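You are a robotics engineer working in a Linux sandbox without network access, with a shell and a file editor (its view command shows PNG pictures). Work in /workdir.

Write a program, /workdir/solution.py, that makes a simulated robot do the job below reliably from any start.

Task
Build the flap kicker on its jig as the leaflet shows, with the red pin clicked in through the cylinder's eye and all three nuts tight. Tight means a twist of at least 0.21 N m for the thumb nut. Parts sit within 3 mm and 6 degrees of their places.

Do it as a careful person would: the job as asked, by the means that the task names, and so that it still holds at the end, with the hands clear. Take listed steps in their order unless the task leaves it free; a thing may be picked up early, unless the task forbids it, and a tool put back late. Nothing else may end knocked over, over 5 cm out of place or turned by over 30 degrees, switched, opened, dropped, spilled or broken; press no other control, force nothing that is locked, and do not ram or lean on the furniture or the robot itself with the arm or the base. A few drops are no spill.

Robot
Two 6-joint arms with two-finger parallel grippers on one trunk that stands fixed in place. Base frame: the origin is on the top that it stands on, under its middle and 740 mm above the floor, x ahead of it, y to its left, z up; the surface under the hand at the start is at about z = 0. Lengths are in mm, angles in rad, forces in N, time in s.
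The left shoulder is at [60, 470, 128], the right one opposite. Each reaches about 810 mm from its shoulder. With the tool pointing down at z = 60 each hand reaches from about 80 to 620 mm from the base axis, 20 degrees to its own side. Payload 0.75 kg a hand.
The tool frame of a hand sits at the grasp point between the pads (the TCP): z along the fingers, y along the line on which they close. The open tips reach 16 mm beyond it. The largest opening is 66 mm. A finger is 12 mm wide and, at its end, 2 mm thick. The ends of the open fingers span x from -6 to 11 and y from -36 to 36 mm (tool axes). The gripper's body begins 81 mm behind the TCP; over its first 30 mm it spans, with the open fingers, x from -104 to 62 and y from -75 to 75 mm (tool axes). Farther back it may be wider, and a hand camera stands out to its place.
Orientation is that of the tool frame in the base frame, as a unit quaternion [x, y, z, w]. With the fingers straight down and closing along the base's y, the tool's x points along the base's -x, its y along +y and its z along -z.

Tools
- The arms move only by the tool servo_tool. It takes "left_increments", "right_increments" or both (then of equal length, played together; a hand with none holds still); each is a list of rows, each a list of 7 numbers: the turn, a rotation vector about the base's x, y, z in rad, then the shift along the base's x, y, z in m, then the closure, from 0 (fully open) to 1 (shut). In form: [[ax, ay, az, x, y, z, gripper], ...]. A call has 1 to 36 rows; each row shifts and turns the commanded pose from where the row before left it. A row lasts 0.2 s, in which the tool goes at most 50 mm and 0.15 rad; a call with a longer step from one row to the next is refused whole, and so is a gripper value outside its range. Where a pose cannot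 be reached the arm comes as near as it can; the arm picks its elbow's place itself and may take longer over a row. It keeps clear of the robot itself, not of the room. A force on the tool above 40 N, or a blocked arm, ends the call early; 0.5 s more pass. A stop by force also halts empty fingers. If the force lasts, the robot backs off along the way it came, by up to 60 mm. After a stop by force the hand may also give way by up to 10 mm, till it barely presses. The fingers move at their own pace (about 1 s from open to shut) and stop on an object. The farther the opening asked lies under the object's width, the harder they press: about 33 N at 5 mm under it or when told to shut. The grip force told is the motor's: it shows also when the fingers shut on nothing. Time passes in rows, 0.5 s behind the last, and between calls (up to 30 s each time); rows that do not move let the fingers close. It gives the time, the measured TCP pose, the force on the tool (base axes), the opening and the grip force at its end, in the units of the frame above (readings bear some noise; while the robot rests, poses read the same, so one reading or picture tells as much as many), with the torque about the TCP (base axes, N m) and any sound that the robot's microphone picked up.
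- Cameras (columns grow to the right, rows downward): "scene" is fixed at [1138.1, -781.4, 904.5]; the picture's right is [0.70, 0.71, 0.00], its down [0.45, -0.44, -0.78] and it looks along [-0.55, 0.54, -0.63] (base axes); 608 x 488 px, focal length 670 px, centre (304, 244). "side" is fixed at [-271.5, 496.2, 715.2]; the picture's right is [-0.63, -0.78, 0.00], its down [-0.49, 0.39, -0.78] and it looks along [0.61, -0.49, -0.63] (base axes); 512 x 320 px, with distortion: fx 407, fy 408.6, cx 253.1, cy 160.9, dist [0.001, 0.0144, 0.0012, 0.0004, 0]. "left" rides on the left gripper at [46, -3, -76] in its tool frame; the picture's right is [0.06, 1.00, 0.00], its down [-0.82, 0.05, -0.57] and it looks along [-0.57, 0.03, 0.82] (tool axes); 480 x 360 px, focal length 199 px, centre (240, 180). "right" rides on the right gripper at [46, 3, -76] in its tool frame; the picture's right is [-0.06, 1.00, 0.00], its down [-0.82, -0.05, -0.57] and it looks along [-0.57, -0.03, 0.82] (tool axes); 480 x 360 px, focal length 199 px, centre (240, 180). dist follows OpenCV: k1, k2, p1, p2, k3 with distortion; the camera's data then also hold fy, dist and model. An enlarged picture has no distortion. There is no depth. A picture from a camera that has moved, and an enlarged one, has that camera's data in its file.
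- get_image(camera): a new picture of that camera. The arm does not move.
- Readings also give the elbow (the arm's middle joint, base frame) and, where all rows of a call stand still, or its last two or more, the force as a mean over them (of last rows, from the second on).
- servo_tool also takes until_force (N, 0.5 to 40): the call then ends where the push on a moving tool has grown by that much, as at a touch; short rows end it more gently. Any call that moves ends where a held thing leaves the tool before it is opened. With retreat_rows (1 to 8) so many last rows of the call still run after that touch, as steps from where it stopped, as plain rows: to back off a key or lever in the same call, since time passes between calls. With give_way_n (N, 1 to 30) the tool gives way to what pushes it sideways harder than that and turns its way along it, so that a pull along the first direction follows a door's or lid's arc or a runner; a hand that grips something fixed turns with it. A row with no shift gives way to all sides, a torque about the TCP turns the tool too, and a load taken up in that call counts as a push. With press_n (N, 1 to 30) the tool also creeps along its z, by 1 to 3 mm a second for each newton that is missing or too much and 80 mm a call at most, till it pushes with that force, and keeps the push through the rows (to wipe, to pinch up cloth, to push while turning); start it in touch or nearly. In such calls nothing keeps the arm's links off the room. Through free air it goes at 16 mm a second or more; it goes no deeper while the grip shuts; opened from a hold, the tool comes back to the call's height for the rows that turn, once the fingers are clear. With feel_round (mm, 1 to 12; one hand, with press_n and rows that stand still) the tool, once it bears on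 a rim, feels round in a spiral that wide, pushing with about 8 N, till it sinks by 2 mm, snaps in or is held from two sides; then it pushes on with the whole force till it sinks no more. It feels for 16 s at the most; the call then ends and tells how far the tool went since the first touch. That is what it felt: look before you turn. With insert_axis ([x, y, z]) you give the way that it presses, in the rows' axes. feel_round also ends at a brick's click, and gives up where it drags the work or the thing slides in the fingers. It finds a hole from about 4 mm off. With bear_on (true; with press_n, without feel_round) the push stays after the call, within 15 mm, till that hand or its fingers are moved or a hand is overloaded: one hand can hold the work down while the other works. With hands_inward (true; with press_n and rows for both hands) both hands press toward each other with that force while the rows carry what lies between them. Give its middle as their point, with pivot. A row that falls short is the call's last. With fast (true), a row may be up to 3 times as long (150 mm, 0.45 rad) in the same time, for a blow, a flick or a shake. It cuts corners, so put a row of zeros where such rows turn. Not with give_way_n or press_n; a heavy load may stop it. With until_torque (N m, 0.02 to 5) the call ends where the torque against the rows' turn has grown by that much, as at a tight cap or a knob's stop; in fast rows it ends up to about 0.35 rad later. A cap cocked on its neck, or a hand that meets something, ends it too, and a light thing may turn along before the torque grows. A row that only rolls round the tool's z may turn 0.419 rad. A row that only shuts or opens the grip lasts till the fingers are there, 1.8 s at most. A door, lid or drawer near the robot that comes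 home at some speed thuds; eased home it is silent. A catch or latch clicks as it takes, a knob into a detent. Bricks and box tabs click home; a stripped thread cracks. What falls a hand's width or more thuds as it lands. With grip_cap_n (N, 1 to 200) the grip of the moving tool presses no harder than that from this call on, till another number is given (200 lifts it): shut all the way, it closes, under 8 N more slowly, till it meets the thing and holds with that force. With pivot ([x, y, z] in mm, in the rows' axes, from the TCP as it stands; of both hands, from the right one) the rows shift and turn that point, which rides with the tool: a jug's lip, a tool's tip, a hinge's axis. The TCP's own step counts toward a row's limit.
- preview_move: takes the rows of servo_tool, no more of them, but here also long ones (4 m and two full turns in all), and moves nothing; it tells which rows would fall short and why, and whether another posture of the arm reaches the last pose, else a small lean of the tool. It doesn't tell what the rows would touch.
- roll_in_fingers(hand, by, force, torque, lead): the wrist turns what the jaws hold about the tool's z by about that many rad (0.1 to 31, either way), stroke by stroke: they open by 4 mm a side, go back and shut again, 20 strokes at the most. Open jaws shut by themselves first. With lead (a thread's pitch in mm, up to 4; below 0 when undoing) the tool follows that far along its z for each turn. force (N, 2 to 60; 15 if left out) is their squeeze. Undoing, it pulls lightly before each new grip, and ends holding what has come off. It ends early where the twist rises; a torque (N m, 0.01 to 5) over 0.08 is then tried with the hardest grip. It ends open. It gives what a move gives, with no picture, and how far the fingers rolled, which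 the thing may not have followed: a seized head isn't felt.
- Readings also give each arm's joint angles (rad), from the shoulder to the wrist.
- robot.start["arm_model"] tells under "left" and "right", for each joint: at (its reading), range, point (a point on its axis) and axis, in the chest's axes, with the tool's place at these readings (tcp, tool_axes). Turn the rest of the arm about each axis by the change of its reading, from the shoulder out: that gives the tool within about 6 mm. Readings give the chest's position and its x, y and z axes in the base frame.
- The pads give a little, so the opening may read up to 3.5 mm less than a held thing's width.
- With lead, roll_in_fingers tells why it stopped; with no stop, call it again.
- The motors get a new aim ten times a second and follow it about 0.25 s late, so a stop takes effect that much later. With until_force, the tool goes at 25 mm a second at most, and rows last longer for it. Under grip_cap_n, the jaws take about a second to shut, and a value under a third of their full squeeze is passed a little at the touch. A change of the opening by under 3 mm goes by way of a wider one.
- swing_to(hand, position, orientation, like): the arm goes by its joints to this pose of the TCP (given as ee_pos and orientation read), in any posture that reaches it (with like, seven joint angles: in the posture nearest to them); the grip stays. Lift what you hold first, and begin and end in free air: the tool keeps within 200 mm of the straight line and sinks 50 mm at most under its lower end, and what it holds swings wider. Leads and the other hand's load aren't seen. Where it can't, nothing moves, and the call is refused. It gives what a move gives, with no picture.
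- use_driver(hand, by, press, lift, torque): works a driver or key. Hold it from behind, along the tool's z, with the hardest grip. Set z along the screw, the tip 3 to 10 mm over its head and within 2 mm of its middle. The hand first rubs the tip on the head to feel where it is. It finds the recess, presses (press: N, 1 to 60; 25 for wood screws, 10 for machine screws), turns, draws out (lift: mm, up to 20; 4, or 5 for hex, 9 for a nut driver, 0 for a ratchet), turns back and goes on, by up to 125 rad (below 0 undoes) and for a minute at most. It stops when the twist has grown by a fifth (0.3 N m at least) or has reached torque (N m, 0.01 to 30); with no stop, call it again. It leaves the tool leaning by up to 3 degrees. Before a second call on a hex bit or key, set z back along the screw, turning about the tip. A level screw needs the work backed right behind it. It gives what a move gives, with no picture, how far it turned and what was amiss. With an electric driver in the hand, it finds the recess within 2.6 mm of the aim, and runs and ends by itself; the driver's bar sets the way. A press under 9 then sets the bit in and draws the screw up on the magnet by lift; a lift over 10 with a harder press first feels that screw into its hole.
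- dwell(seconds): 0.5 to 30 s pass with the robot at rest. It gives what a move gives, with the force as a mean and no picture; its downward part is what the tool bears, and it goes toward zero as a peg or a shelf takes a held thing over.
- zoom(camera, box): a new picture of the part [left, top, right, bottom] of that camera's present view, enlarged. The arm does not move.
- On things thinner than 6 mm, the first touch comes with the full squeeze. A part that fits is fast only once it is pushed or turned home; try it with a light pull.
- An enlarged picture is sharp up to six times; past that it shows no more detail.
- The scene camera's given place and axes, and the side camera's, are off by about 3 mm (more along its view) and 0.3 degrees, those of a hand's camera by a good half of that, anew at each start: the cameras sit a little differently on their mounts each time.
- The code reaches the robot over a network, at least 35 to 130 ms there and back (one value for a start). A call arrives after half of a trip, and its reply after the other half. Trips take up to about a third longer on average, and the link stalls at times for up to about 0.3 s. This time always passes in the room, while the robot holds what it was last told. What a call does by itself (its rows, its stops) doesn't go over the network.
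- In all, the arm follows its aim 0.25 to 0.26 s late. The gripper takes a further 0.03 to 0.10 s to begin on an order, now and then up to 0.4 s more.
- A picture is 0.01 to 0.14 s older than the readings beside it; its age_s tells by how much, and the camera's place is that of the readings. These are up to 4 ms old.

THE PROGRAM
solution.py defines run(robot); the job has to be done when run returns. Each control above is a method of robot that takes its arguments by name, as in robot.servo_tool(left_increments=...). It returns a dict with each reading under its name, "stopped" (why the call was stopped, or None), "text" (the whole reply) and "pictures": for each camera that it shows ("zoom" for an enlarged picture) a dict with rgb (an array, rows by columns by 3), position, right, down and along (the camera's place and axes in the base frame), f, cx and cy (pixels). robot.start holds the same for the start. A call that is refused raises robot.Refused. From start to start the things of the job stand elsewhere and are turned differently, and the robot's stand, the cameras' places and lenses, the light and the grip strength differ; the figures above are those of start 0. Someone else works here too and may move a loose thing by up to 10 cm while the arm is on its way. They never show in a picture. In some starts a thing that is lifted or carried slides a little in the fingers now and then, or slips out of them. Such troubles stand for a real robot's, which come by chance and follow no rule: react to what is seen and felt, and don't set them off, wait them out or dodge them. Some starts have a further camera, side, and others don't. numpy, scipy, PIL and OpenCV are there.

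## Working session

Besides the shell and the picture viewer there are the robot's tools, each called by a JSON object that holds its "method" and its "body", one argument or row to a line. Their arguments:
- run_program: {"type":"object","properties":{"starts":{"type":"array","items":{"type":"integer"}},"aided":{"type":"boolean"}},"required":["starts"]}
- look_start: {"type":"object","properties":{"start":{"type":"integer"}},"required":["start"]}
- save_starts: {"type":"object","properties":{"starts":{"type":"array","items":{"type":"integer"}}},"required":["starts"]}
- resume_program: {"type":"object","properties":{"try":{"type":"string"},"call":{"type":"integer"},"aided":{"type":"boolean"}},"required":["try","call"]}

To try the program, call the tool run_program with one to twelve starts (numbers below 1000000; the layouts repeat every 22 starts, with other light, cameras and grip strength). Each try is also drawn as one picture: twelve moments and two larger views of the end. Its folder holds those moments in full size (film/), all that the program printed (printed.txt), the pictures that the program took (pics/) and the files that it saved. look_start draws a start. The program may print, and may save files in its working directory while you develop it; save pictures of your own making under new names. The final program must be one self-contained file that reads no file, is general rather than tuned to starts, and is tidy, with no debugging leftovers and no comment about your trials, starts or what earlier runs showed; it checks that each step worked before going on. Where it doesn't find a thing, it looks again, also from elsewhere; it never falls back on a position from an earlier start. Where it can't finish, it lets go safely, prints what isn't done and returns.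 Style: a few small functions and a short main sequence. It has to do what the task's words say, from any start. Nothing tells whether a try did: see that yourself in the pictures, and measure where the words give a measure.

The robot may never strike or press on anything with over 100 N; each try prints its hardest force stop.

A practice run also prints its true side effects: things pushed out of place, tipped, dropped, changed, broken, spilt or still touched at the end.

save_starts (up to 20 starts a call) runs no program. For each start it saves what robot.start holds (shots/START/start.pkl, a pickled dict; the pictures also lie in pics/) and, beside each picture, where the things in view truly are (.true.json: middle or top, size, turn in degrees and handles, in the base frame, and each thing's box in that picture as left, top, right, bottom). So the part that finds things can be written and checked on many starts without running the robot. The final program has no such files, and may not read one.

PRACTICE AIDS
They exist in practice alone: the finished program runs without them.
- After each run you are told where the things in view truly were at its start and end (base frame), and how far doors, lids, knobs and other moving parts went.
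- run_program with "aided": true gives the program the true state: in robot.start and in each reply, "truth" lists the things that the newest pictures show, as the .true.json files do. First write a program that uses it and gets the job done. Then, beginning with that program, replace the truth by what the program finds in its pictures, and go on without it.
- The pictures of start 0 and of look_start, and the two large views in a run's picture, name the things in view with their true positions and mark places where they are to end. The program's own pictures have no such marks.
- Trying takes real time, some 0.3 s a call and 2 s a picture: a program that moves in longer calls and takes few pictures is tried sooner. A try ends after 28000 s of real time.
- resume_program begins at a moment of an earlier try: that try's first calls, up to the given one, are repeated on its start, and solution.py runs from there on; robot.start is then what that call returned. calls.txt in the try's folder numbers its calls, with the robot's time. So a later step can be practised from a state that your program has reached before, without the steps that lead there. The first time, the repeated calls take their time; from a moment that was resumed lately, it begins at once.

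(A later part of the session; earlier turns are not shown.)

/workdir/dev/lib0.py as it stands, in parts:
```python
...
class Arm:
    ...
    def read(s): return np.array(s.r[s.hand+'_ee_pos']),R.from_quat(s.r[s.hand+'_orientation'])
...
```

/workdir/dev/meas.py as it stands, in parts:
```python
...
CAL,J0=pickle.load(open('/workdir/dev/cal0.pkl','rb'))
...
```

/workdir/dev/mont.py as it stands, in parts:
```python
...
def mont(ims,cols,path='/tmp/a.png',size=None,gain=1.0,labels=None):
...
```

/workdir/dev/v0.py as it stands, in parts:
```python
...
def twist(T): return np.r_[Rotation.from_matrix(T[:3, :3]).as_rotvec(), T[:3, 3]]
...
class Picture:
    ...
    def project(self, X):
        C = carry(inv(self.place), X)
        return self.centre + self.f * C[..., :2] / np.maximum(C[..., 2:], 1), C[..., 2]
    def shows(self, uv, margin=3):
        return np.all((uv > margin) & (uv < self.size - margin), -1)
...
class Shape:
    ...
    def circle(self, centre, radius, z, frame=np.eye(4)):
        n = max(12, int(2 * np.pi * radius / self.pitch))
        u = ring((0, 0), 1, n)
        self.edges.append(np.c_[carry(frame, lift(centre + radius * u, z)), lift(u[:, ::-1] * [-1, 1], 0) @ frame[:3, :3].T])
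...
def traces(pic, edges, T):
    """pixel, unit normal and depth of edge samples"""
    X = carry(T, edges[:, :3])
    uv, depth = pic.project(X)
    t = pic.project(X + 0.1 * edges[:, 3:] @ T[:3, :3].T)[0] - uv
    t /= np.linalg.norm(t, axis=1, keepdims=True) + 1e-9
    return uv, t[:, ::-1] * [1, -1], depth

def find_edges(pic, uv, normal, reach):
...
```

View /tmp/a.png

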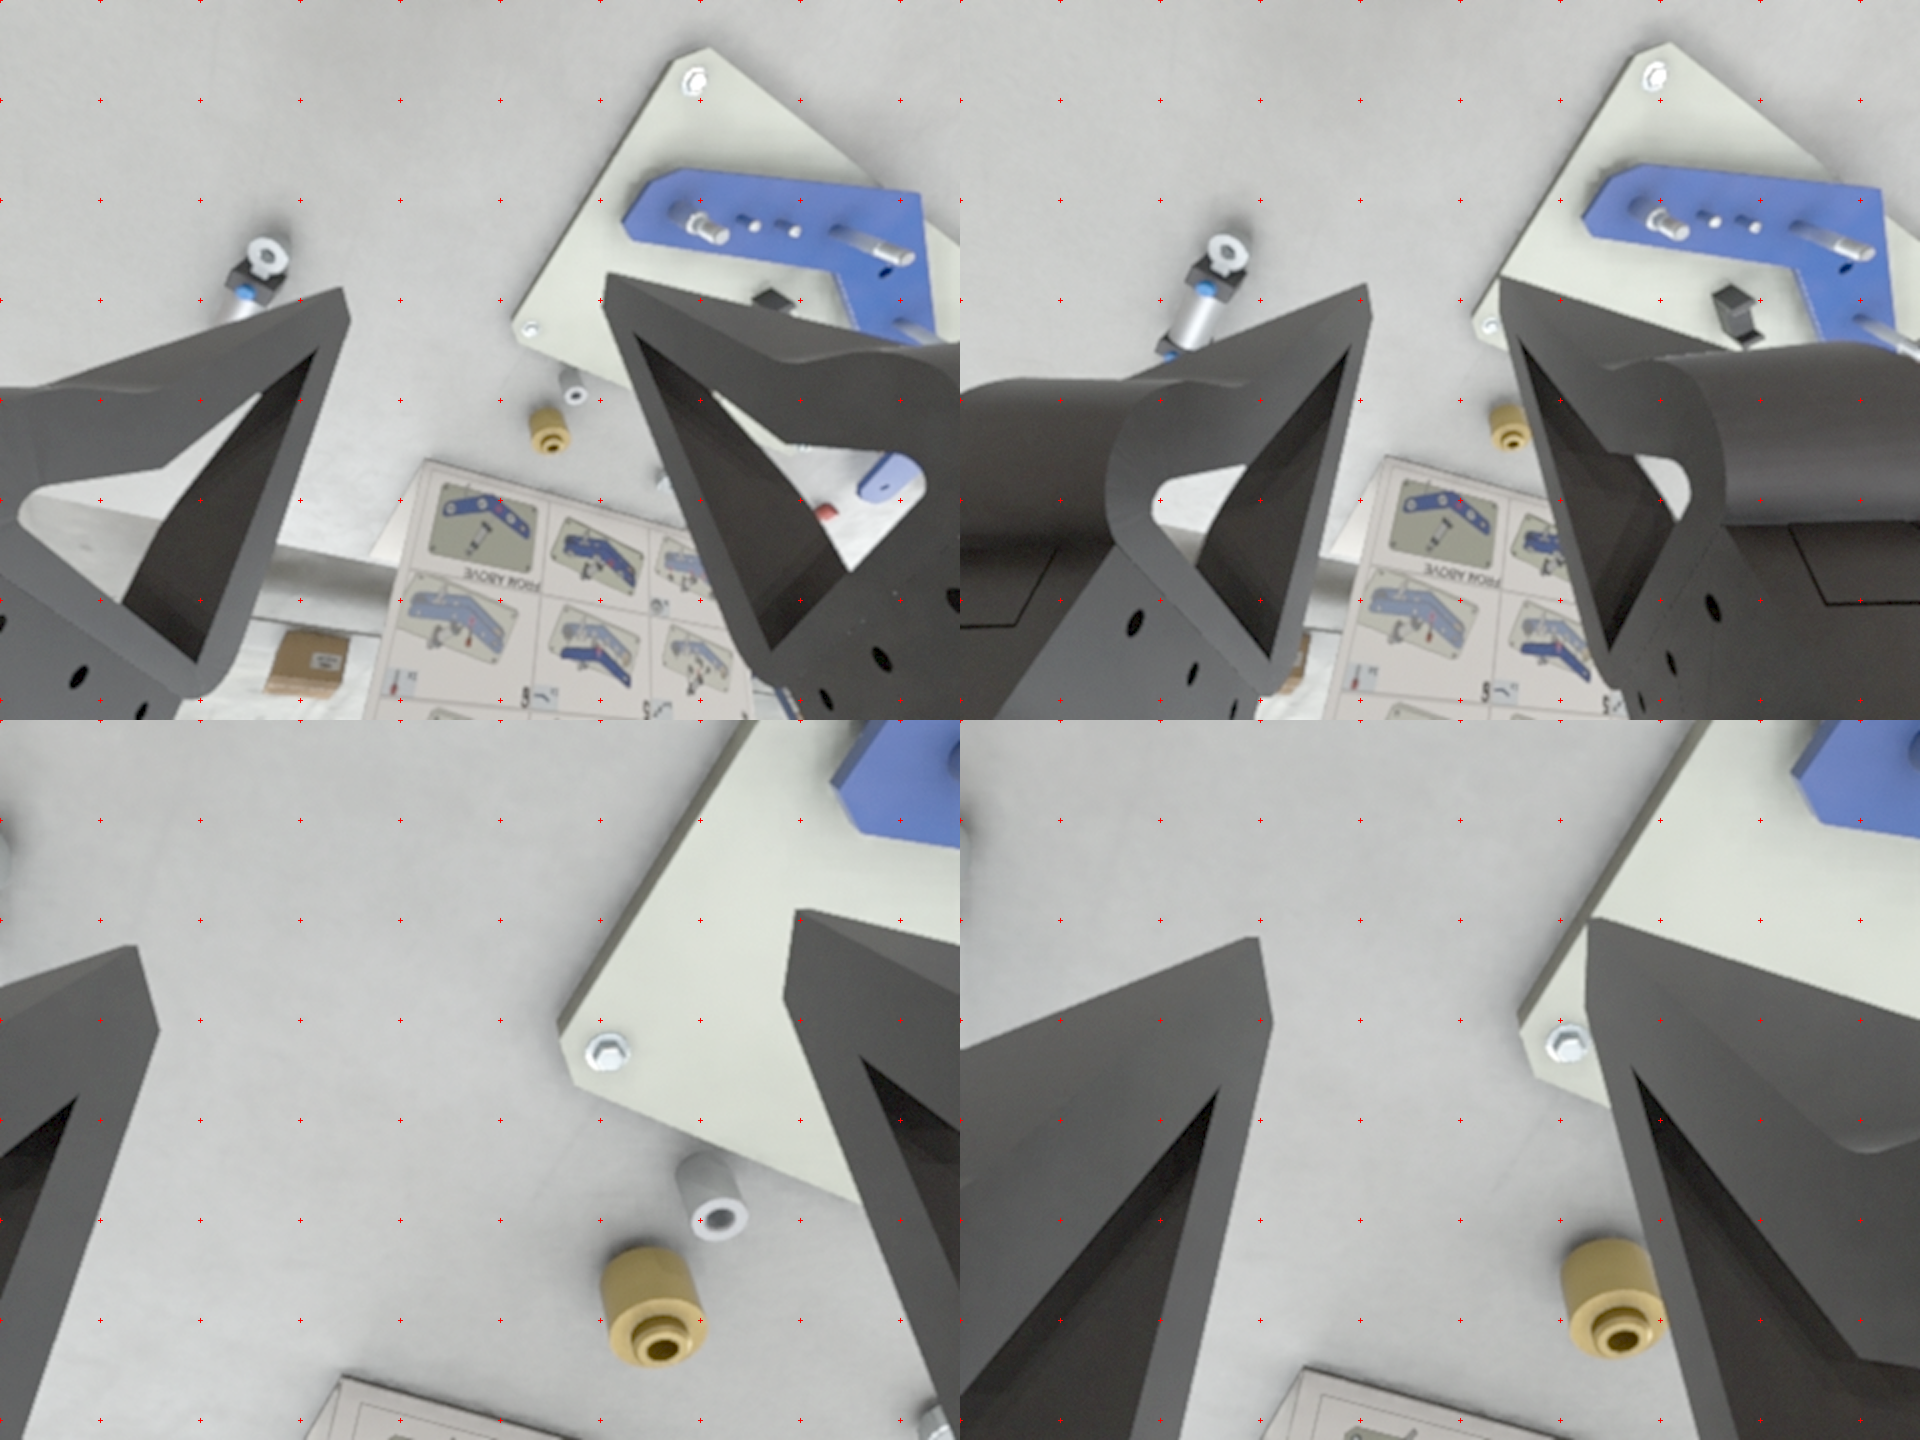

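```bash
cd /workdir; export OMP_NUM_THREADS=1; cat > dev/meas3.py <<'E'
exec(open('/workdir/dev/meas.py').read())
from scipy.optimize import least_squares
Z,O=pickle.load(open('runs/010_start0/log.pkl','rb'))
W=[66,49.5,33,16.5]
G=dict(xa=8,xb=-4,zt=16,g=0,xB=-22,yB=1,xA=24,yA=17,t=1.5)
def lines(G,w):
    g=type('g',(),G); out=[]
    for s in (1,-1):
        y=w/2+g.g
        for a,b in (((g.xa,y,g.zt),(g.xb,y,g.zt)),((g.xb,y,g.zt),(g.xB,y+g.yB,-30)),((g.xa,y+g.t,g.zt),(g.xA,y+g.yA,-25))):
            a,b=np.array(a)*[1,s,1],np.array(b)*[1,s,1]; t=np.linspace(.12,.88,16)[:,None]
            out.append(np.c_[a+t*(b-a),np.tile((b-a)/np.linalg.norm(b-a),(16,1))])
    return np.vstack(out)
HE=CAL['right'][0]; print(twist(HE))
pics=[Picture(o[2],HE) for o in O[:4]]
def tri(us):
    def f(X): return np.concatenate([pics[i].project(X+[0,s*W[i]/2,0]*np.array([1,1,1]))[0]-u for i,s,u in us])
    r=least_squares(f,[0,0,0.]); return r.x,r.fun
print(tri([(0,-1,(68.5,113)),(2,-1,(149.5,108.5))]),tri([(0,1,(398,95)),(2,1,(314,99))]))
print(tri([(0,-1,(80,155)),(2,-1,(156.5,152))]),tri([(0,1,(391.5,138.5)),(2,1,(312.5,143))]))
keys=list(G); x=np.r_[[G[k] for k in keys],0.]
def model(x,i):
    e=lines(dict(zip(keys,x)),W[i]); e[:,1]+=x[-1]; return e
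for reach in (25,15,10,5,3,2,1.5):
    obs=[]
    for i,p in enumerate(pics):
        uv,n,z=traces(p,model(x,i),np.eye(4)); gap,st=find_edges(p,uv,n,reach); obs.append((uv+gap[:,None]*n,n,(st>8)&p.shows(uv)))
    f=lambda x:np.concatenate([np.sum((p.project(model(x,i)[:,:3])[0]-o[0])*o[1],1)*o[2] for i,(p,o) in enumerate(zip(pics,obs))])
    r=least_squares(f,x,loss='soft_l1',f_scale=.5); x=r.x; print(reach,dict(zip(keys+['dy'],x.round(2).tolist())),np.median(abs(r.fun)))
ims=[]
for i,p in enumerate(pics):
    im=p.rgb.copy()
    for u in p.project(model(x,i)[:,:3])[0]: cv2.circle(im,(int(u[0]),int(u[1])),1,(255,0,0),-1)
    ims.append(im)
mont(ims,2,gain=1.3)
E
python3 dev/meas3.py
```

```text
[ -0.47  -0.5    1.58  48.81   4.22 -77.42]
(array([ 8.73,  0.18, 15.52]), array([ 0.  ,  0.06, -0.  , -0.06])) (array([ 8.77,  0.11, 15.26]), array([-0.02, -0.39,  0.02,  0.4 ]))
(array([-1.28, -0.04, 15.89]), array([ 0.03,  0.57, -0.03, -0.57])) (array([-1.19,  0.1 , 15.77]), array([ 0.01,  0.11, -0.01, -0.11]))
25 {'xa': 8.43, 'xb': -0.89, 'zt': 16.39, 'g': 0.32, 'xB': -18.66, 'yB': 4.8, 'xA': 15.51, 'yA': 38.38, 't': 1.63, 'dy': -0.01} 0.38556301957216743
15 {'xa': 8.38, 'xb': -1.67, 'zt': 16.37, 'g': 0.3, 'xB': -17.6, 'yB': 4.34, 'xA': 21.43, 'yA': -9.53, 't': 0.92, 'dy': -0.0} 0.29451703077656455
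10 {'xa': 8.15, 'xb': -1.6, 'zt': 16.29, 'g': 0.27, 'xB': -17.54, 'yB': 4.33, 'xA': 20.11, 'yA': -9.32, 't': -0.0, 'dy': 0.02} 0.4523266580860388
5 {'xa': 7.48, 'xb': -1.6, 'zt': 16.29, 'g': 0.27, 'xB': -17.54, 'yB': 4.33, 'xA': 20.07, 'yA': -9.11, 't': -0.27, 'dy': 0.02} 0.36669538102535904
3 {'xa': 7.48, 'xb': -1.59, 'zt': 16.28, 'g': 0.27, 'xB': -17.54, 'yB': 4.33, 'xA': 20.11, 'yA': -9.06, 't': -0.31, 'dy': 0.03} 0.3144871362219283
2 {'xa': 7.39, 'xb': -1.61, 'zt': 16.31, 'g': 0.28, 'xB': -17.62, 'yB': 4.35, 'xA': 20.07, 'yA': -9.04, 't': -0.42, 'dy': 0.01} 0.23642177466061154
1.5 {'xa': 7.39, 'xb': -1.6, 'zt': 16.3, 'g': 0.27, 'xB': -17.61, 'yB': 4.35, 'xA': 20.05, 'yA': -9.05, 't': -0.42, 'dy': 0.02} 0.25970304048953086
```

View /tmp/a.png

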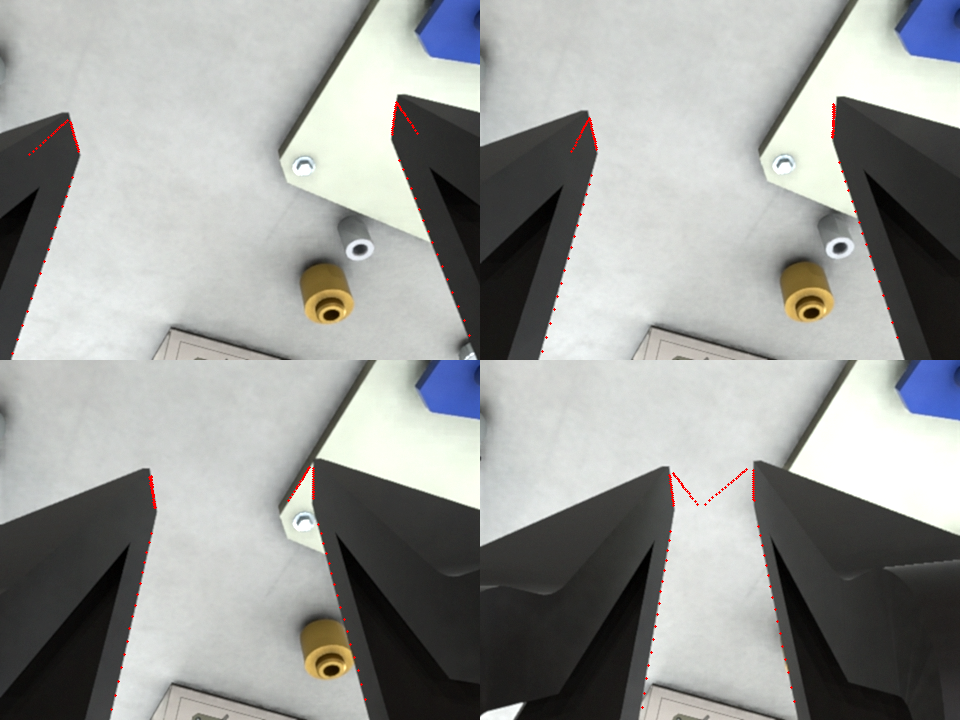

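```bash
cd /workdir; export OMP_NUM_THREADS=1; python3 - <<'E'
s=open('dev/meas3.py').read()
s=s.replace("keys=list(G);","""print('bump',tri([(0,1,(0,0))]) if 0 else '')
def linefit():
    obs=[(0,-1,(0,136)),(0,1,(480,113)),(2,-1,(0,165)),(2,1,(480,149.5))]
    def f(p):
        r=[]
        for i,s,u in obs:
            a=pics[i].project(np.array([[8.75,s*(W[i]/2+1.3),15.6],[p[0],s*(W[i]/2+p[1]),-25]]))[0]; d=a[1]-a[0]; d/=np.linalg.norm(d)
            r.append(d[0]*(u[1]-a[0][1])-d[1]*(u[0]-a[0][0]))
        return r
    r=least_squares(f,[22,20.]); print(r.x,r.fun); return r.x
G['xA'],G['yA']=linefit(); G.update(xa=8.75,xb=-1.3,zt=15.7,xB=-17.6,yB=4.3,t=1.3)
keys=list(G);""").replace("(25,15,10,5,3,2,1.5)","(5,3,2,1.5,1.5)")
open('dev/meas3.py','w').write(s)
E
python3 dev/meas3.py
```

```text
[ -0.47  -0.5    1.58  48.81   4.22 -77.42]
(array([ 8.73,  0.18, 15.52]), array([ 0.  ,  0.06, -0.  , -0.06])) (array([ 8.77,  0.11, 15.26]), array([-0.02, -0.39,  0.02,  0.4 ]))
(array([-1.28, -0.04, 15.89]), array([ 0.03,  0.57, -0.03, -0.57])) (array([-1.19,  0.1 , 15.77]), array([ 0.01,  0.11, -0.01, -0.11]))
bump 
[14.9  24.29] [-1.18  0.43  1.45  0.68]
5 {'xa': 8.3, 'xb': -1.66, 'zt': 16.39, 'g': 0.3, 'xB': -17.72, 'yB': 4.37, 'xA': 17.2, 'yA': 18.1, 't': 1.44, 'dy': -0.01} 0.37185411827808057
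3 {'xa': 8.37, 'xb': -1.66, 'zt': 16.38, 'g': 0.3, 'xB': -17.75, 'yB': 4.39, 'xA': 16.59, 'yA': 19.57, 't': 1.34, 'dy': -0.01} 0.384274751439777
2 {'xa': 8.37, 'xb': -1.65, 'zt': 16.39, 'g': 0.3, 'xB': -17.76, 'yB': 4.39, 'xA': 16.61, 'yA': 19.55, 't': 1.31, 'dy': -0.01} 0.37686499443976185
1.5 {'xa': 8.37, 'xb': -1.65, 'zt': 16.39, 'g': 0.3, 'xB': -17.76, 'yB': 4.39, 'xA': 16.61, 'yA': 19.54, 't': 1.32, 'dy': -0.01} 0.37325919663266927
1.5 {'xa': 8.37, 'xb': -1.65, 'zt': 16.39, 'g': 0.3, 'xB': -17.75, 'yB': 4.39, 'xA': 16.61, 'yA': 19.55, 't': 1.32, 'dy': -0.01} 0.37819490659172283
```

View /tmp/a.png

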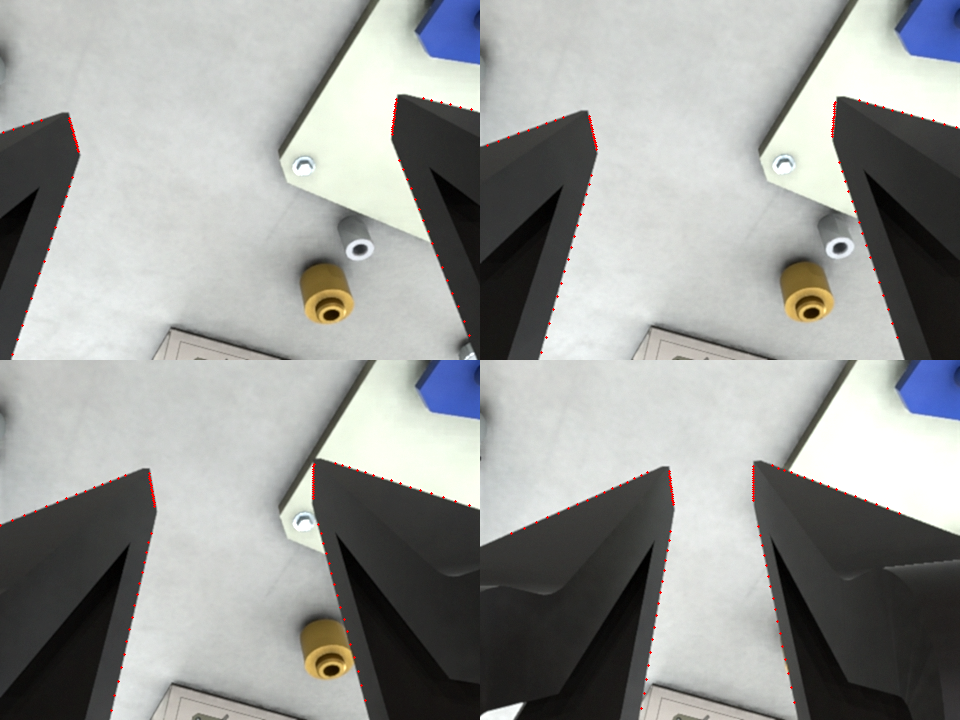

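```bash
cd /workdir
cat > /tmp/a.py <<'E'
exec(open('/workdir/dev/meas.py').read())
import json,collections
d=pickle.load(open('shots/0/start.pkl','rb'))
print(d.keys()); 
for h in S: print([(j['range']) for j in (d['arm_model'][h]['joints'] if 'joints' in d['arm_model'][h] else [])] or d['arm_model'][h])
ims=[]
for i in range(20):
    d=pickle.load(open(f'shots/{i}/start.pkl','rb'))
    import glob
    th={}
    for f in glob.glob(f'shots/{i}/pics/*.true.json'):
        for t in json.load(open(f))['things']: th[t['name'],tuple(t['centre'])]=t
    c=collections.Counter(k[0] for k in th)
    print(i,len(th),[(t['name'][:7],t['centre'][:2],t['yaw']) for k,t in th.items() if k[0] in('leaflet','cheek plate','plywood rest')],d['left_ee_pos'],d['right_ee_pos'],d['chest position'] if 'chest position' in d else '')
    if i in (1,2,3,5,8,11,13,18): ims.append(d['pictures']['scene']['rgb'])
mont(ims,4,size=(500,400),gain=1.2)
E
python3 /tmp/a.py
```

```text
dict_keys(['stopped', 'text', 't', 'left_ee_pos', 'left_orientation', 'left_contact_force', 'left_ft_torque', 'left_gripper_width', 'left_grasp_force', 'left_joint angles', 'left_elbow', 'right_ee_pos', 'right_orientation', 'right_contact_force', 'right_ft_torque', 'right_gripper_width', 'right_grasp_force', 'right_joint angles', 'right_elbow', 'chest position', 'chest axes', 'pictures', 'arm_model'])
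{'at': [0.89692, 0.25063, 0.0, 1.1952, 0.0014, 1.71863, 0.89064], 'range': [[-3.05433, 3.05433], [-1.81514, 1.22173], [0.0, 0.0], [0.03491, 3.10669], [-3.05433, 3.05433], [-1.8326, 2.19911], [-3.05433, 3.05433]], 'point': [[60.0, 470.0, -48.0], [60.0, 470.0, 0.0], [60.0, 470.0, 0.0], [142.4, 366.8, 275.9], [266.3, 211.7, 300.8], [328.2, 134.2, 313.2], [326.6, 136.0, 208.5]], 'axis': [[0.0, 0.0, -1.0], [0.7814, 0.6241, 0.0], [0.0, 0.0, 0.0], [0.7814, 0.6241, 0.0], [-0.6192, 0.7753, -0.1245], [0.7815, 0.6239, -0.0014], [0.0155, -0.0171, 0.9997]], 'slides': [False, False, False, False, False, False, False], 'tcp': [325.2, 137.6, 113.6], 'tool_axes': [[-0.9999, 0.0054, 0.0148], [0.0057, 0.9998, 0.017], [-0.0147, 0.0171, -0.9997]]}
{'at': [0.89082, 0.20298, 0.0, 1.26222, 0.00122, 1.69943, 0.88418], 'range': [[-3.05433, 3.05433], [-1.81514, 1.22173], [0.0, 0.0], [0.03491, 3.10669], [-3.05433, 3.05433], [-1.8326, 2.19911], [-3.05433, 3.05433]], 'point': [[60.0, -470.0, -48.0], [60.0, -470.0, 0.0], [60.0, -470.0, 0.0], [134.7, -377.6, 281.9], [259.8, -223.0, 303.0], [322.3, -145.7, 313.5], [320.7, -147.5, 208.8]], 'axis': [[0.0, 0.0, 1.0], [-0.7775, 0.6288, 0.0], [0.0, 0.0, 0.0], [-0.7775, 0.6288, 0.0], [0.6253, 0.7732, 0.1055], [-0.7776, 0.6287, 0.0012], [-0.0153, -0.0171, -0.9997]], 'slides': [False, False, False, False, False, False, False], 'tcp': [319.3, -149.1, 113.8], 'tool_axes': [[-0.9999, -0.0058, 0.0146], [-0.0061, 0.9998, -0.017], [-0.0145, -0.0171, -0.9997]]}
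0 14 [('cheek p', [291.0, 195.0], 4.0), ('plywood', [290.0, 198.0], -86.0), ('leaflet', [681.0, -7.0], -89.0)] [325.2, 137.5, 241.6] [319.4, -149.1, 242.0] [-0.0, -0.1, 127.9]
1 14 [('cheek p', [307.0, 147.0], -13.0), ('plywood', [307.0, 150.0], -103.0), ('leaflet', [604.0, -31.0], -88.0)] [286.5, 30.6, 240.3] [368.1, -304.9, 243.1] [0.0, 0.1, 127.9]
2 14 [('cheek p', [276.0, 221.0], 2.0), ('plywood', [276.0, 224.0], -88.0), ('leaflet', [629.0, 7.0], -87.0)] [275.0, 88.2, 276.8] [324.5, -139.0, 280.7] [-0.0, 0.1, 128.0]
3 14 [('cheek p', [386.0, 273.0], 0.0), ('plywood', [386.0, 276.0], -90.0), ('leaflet', [651.0, -22.0], -83.0)] [304.1, 180.5, 242.3] [344.4, -70.2, 240.6] [0.1, 0.1, 128.0]
4 14 [('cheek p', [341.0, 225.0], -5.0), ('plywood', [341.0, 228.0], -95.0), ('leaflet', [608.0, -151.0], -84.0)] [348.2, 231.3, 242.6] [330.4, -121.6, 241.5] [-0.1, -0.0, 128.1]
5 14 [('cheek p', [316.0, 131.0], 4.0), ('plywood', [315.0, 134.0], -86.0), ('leaflet', [623.0, -173.0], -91.0)] [304.7, 180.0, 289.5] [336.9, -103.4, 267.8] [-0.0, -0.0, 128.1]
6 14 [('cheek p', [230.0, 268.0], 22.0), ('plywood', [229.0, 270.0], -68.0), ('leaflet', [643.0, 57.0], -95.0)] [320.3, 269.1, 272.1] [287.6, -14.5, 240.2] [-0.0, 0.0, 127.9]
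7 14 [('cheek p', [279.0, 199.0], -6.0), ('plywood', [279.0, 202.0], -96.0), ('leaflet', [621.0, 59.0], -87.0)] [348.1, 55.4, 240.1] [312.8, -163.2, 242.6] [0.0, 0.0, 128.0]
8 14 [('cheek p', [239.0, 171.0], 18.0), ('plywood', [238.0, 173.0], -72.0), ('leaflet', [670.0, -95.0], -88.0)] [275.0, 89.0, 282.5] [346.2, -234.0, 242.8] [0.1, -0.0, 128.0]
9 14 [('cheek p', [364.0, 189.0], 5.0), ('plywood', [363.0, 192.0], -85.0), ('leaflet', [668.0, -73.0], -87.0)] [291.6, 200.5, 270.8] [280.0, -66.8, 269.1] [-0.1, -0.2, 128.1]
10 14 [('cheek p', [234.0, 269.0], 3.0), ('plywood', [234.0, 272.0], -87.0), ('leaflet', [671.0, 77.0], -89.0)] [309.6, 170.2, 242.6] [335.5, -106.5, 241.6] [-0.0, -0.1, 128.1]
11 14 [('cheek p', [335.0, 312.0], 0.0), ('plywood', [335.0, 315.0], -90.0), ('leaflet', [652.0, 72.0], -90.0)] [307.9, 174.7, 290.8] [328.8, -128.9, 275.5] [0.1, -0.1, 128.1]
12 14 [('cheek p', [272.0, 305.0], 13.0), ('plywood', [271.0, 308.0], -77.0), ('leaflet', [662.0, 161.0], -96.0)] [287.9, 206.7, 283.7] [284.0, -45.8, 265.9] [-0.0, -0.0, 128.0]
13 14 [('cheek p', [283.0, 206.0], -5.0), ('plywood', [283.0, 209.0], -95.0), ('leaflet', [649.0, -81.0], -93.0)] [328.9, 129.0, 241.8] [304.9, -178.3, 242.4] [0.0, 0.1, 128.0]
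14 14 [('cheek p', [352.0, 189.0], 1.0), ('plywood', [352.0, 192.0], -89.0), ('leaflet', [637.0, 65.0], -88.0)] [305.9, 178.2, 242.4] [331.4, -120.4, 241.4] [-0.1, 0.0, 128.1]
15 14 [('cheek p', [395.0, 191.0], 2.0), ('plywood', [395.0, 194.0], -88.0), ('leaflet', [671.0, -38.0], -88.0)] [346.0, 66.6, 240.6] [312.1, -164.7, 241.8] [0.0, 0.0, 128.1]
16 14 [('cheek p', [298.0, 130.0], -10.0), ('plywood', [299.0, 133.0], -100.0), ('leaflet', [623.0, -46.0], -87.0)] [347.9, 59.9, 240.4] [285.2, -209.7, 295.8] [-0.1, 0.1, 127.9]
17 14 [('cheek p', [341.0, 186.0], 3.0), ('plywood', [341.0, 189.0], -87.0), ('leaflet', [687.0, -62.0], -90.0)] [317.9, 153.9, 242.0] [330.5, -121.4, 241.3] [-0.1, 0.1, 127.9]
18 14 [('cheek p', [302.0, 106.0], 2.0), ('plywood', [302.0, 109.0], -88.0), ('leaflet', [629.0, -202.0], -88.0)] [345.0, 73.3, 240.7] [350.6, -226.4, 242.3] [-0.0, -0.0, 128.0]
19 14 [('cheek p', [308.0, 332.0], -1.0), ('plywood', [308.0, 335.0], -91.0), ('leaflet', [656.0, 15.0], -88.0)] [318.2, 153.3, 241.6] [266.7, -110.2, 291.2] [0.1, -0.0, 128.1]
```

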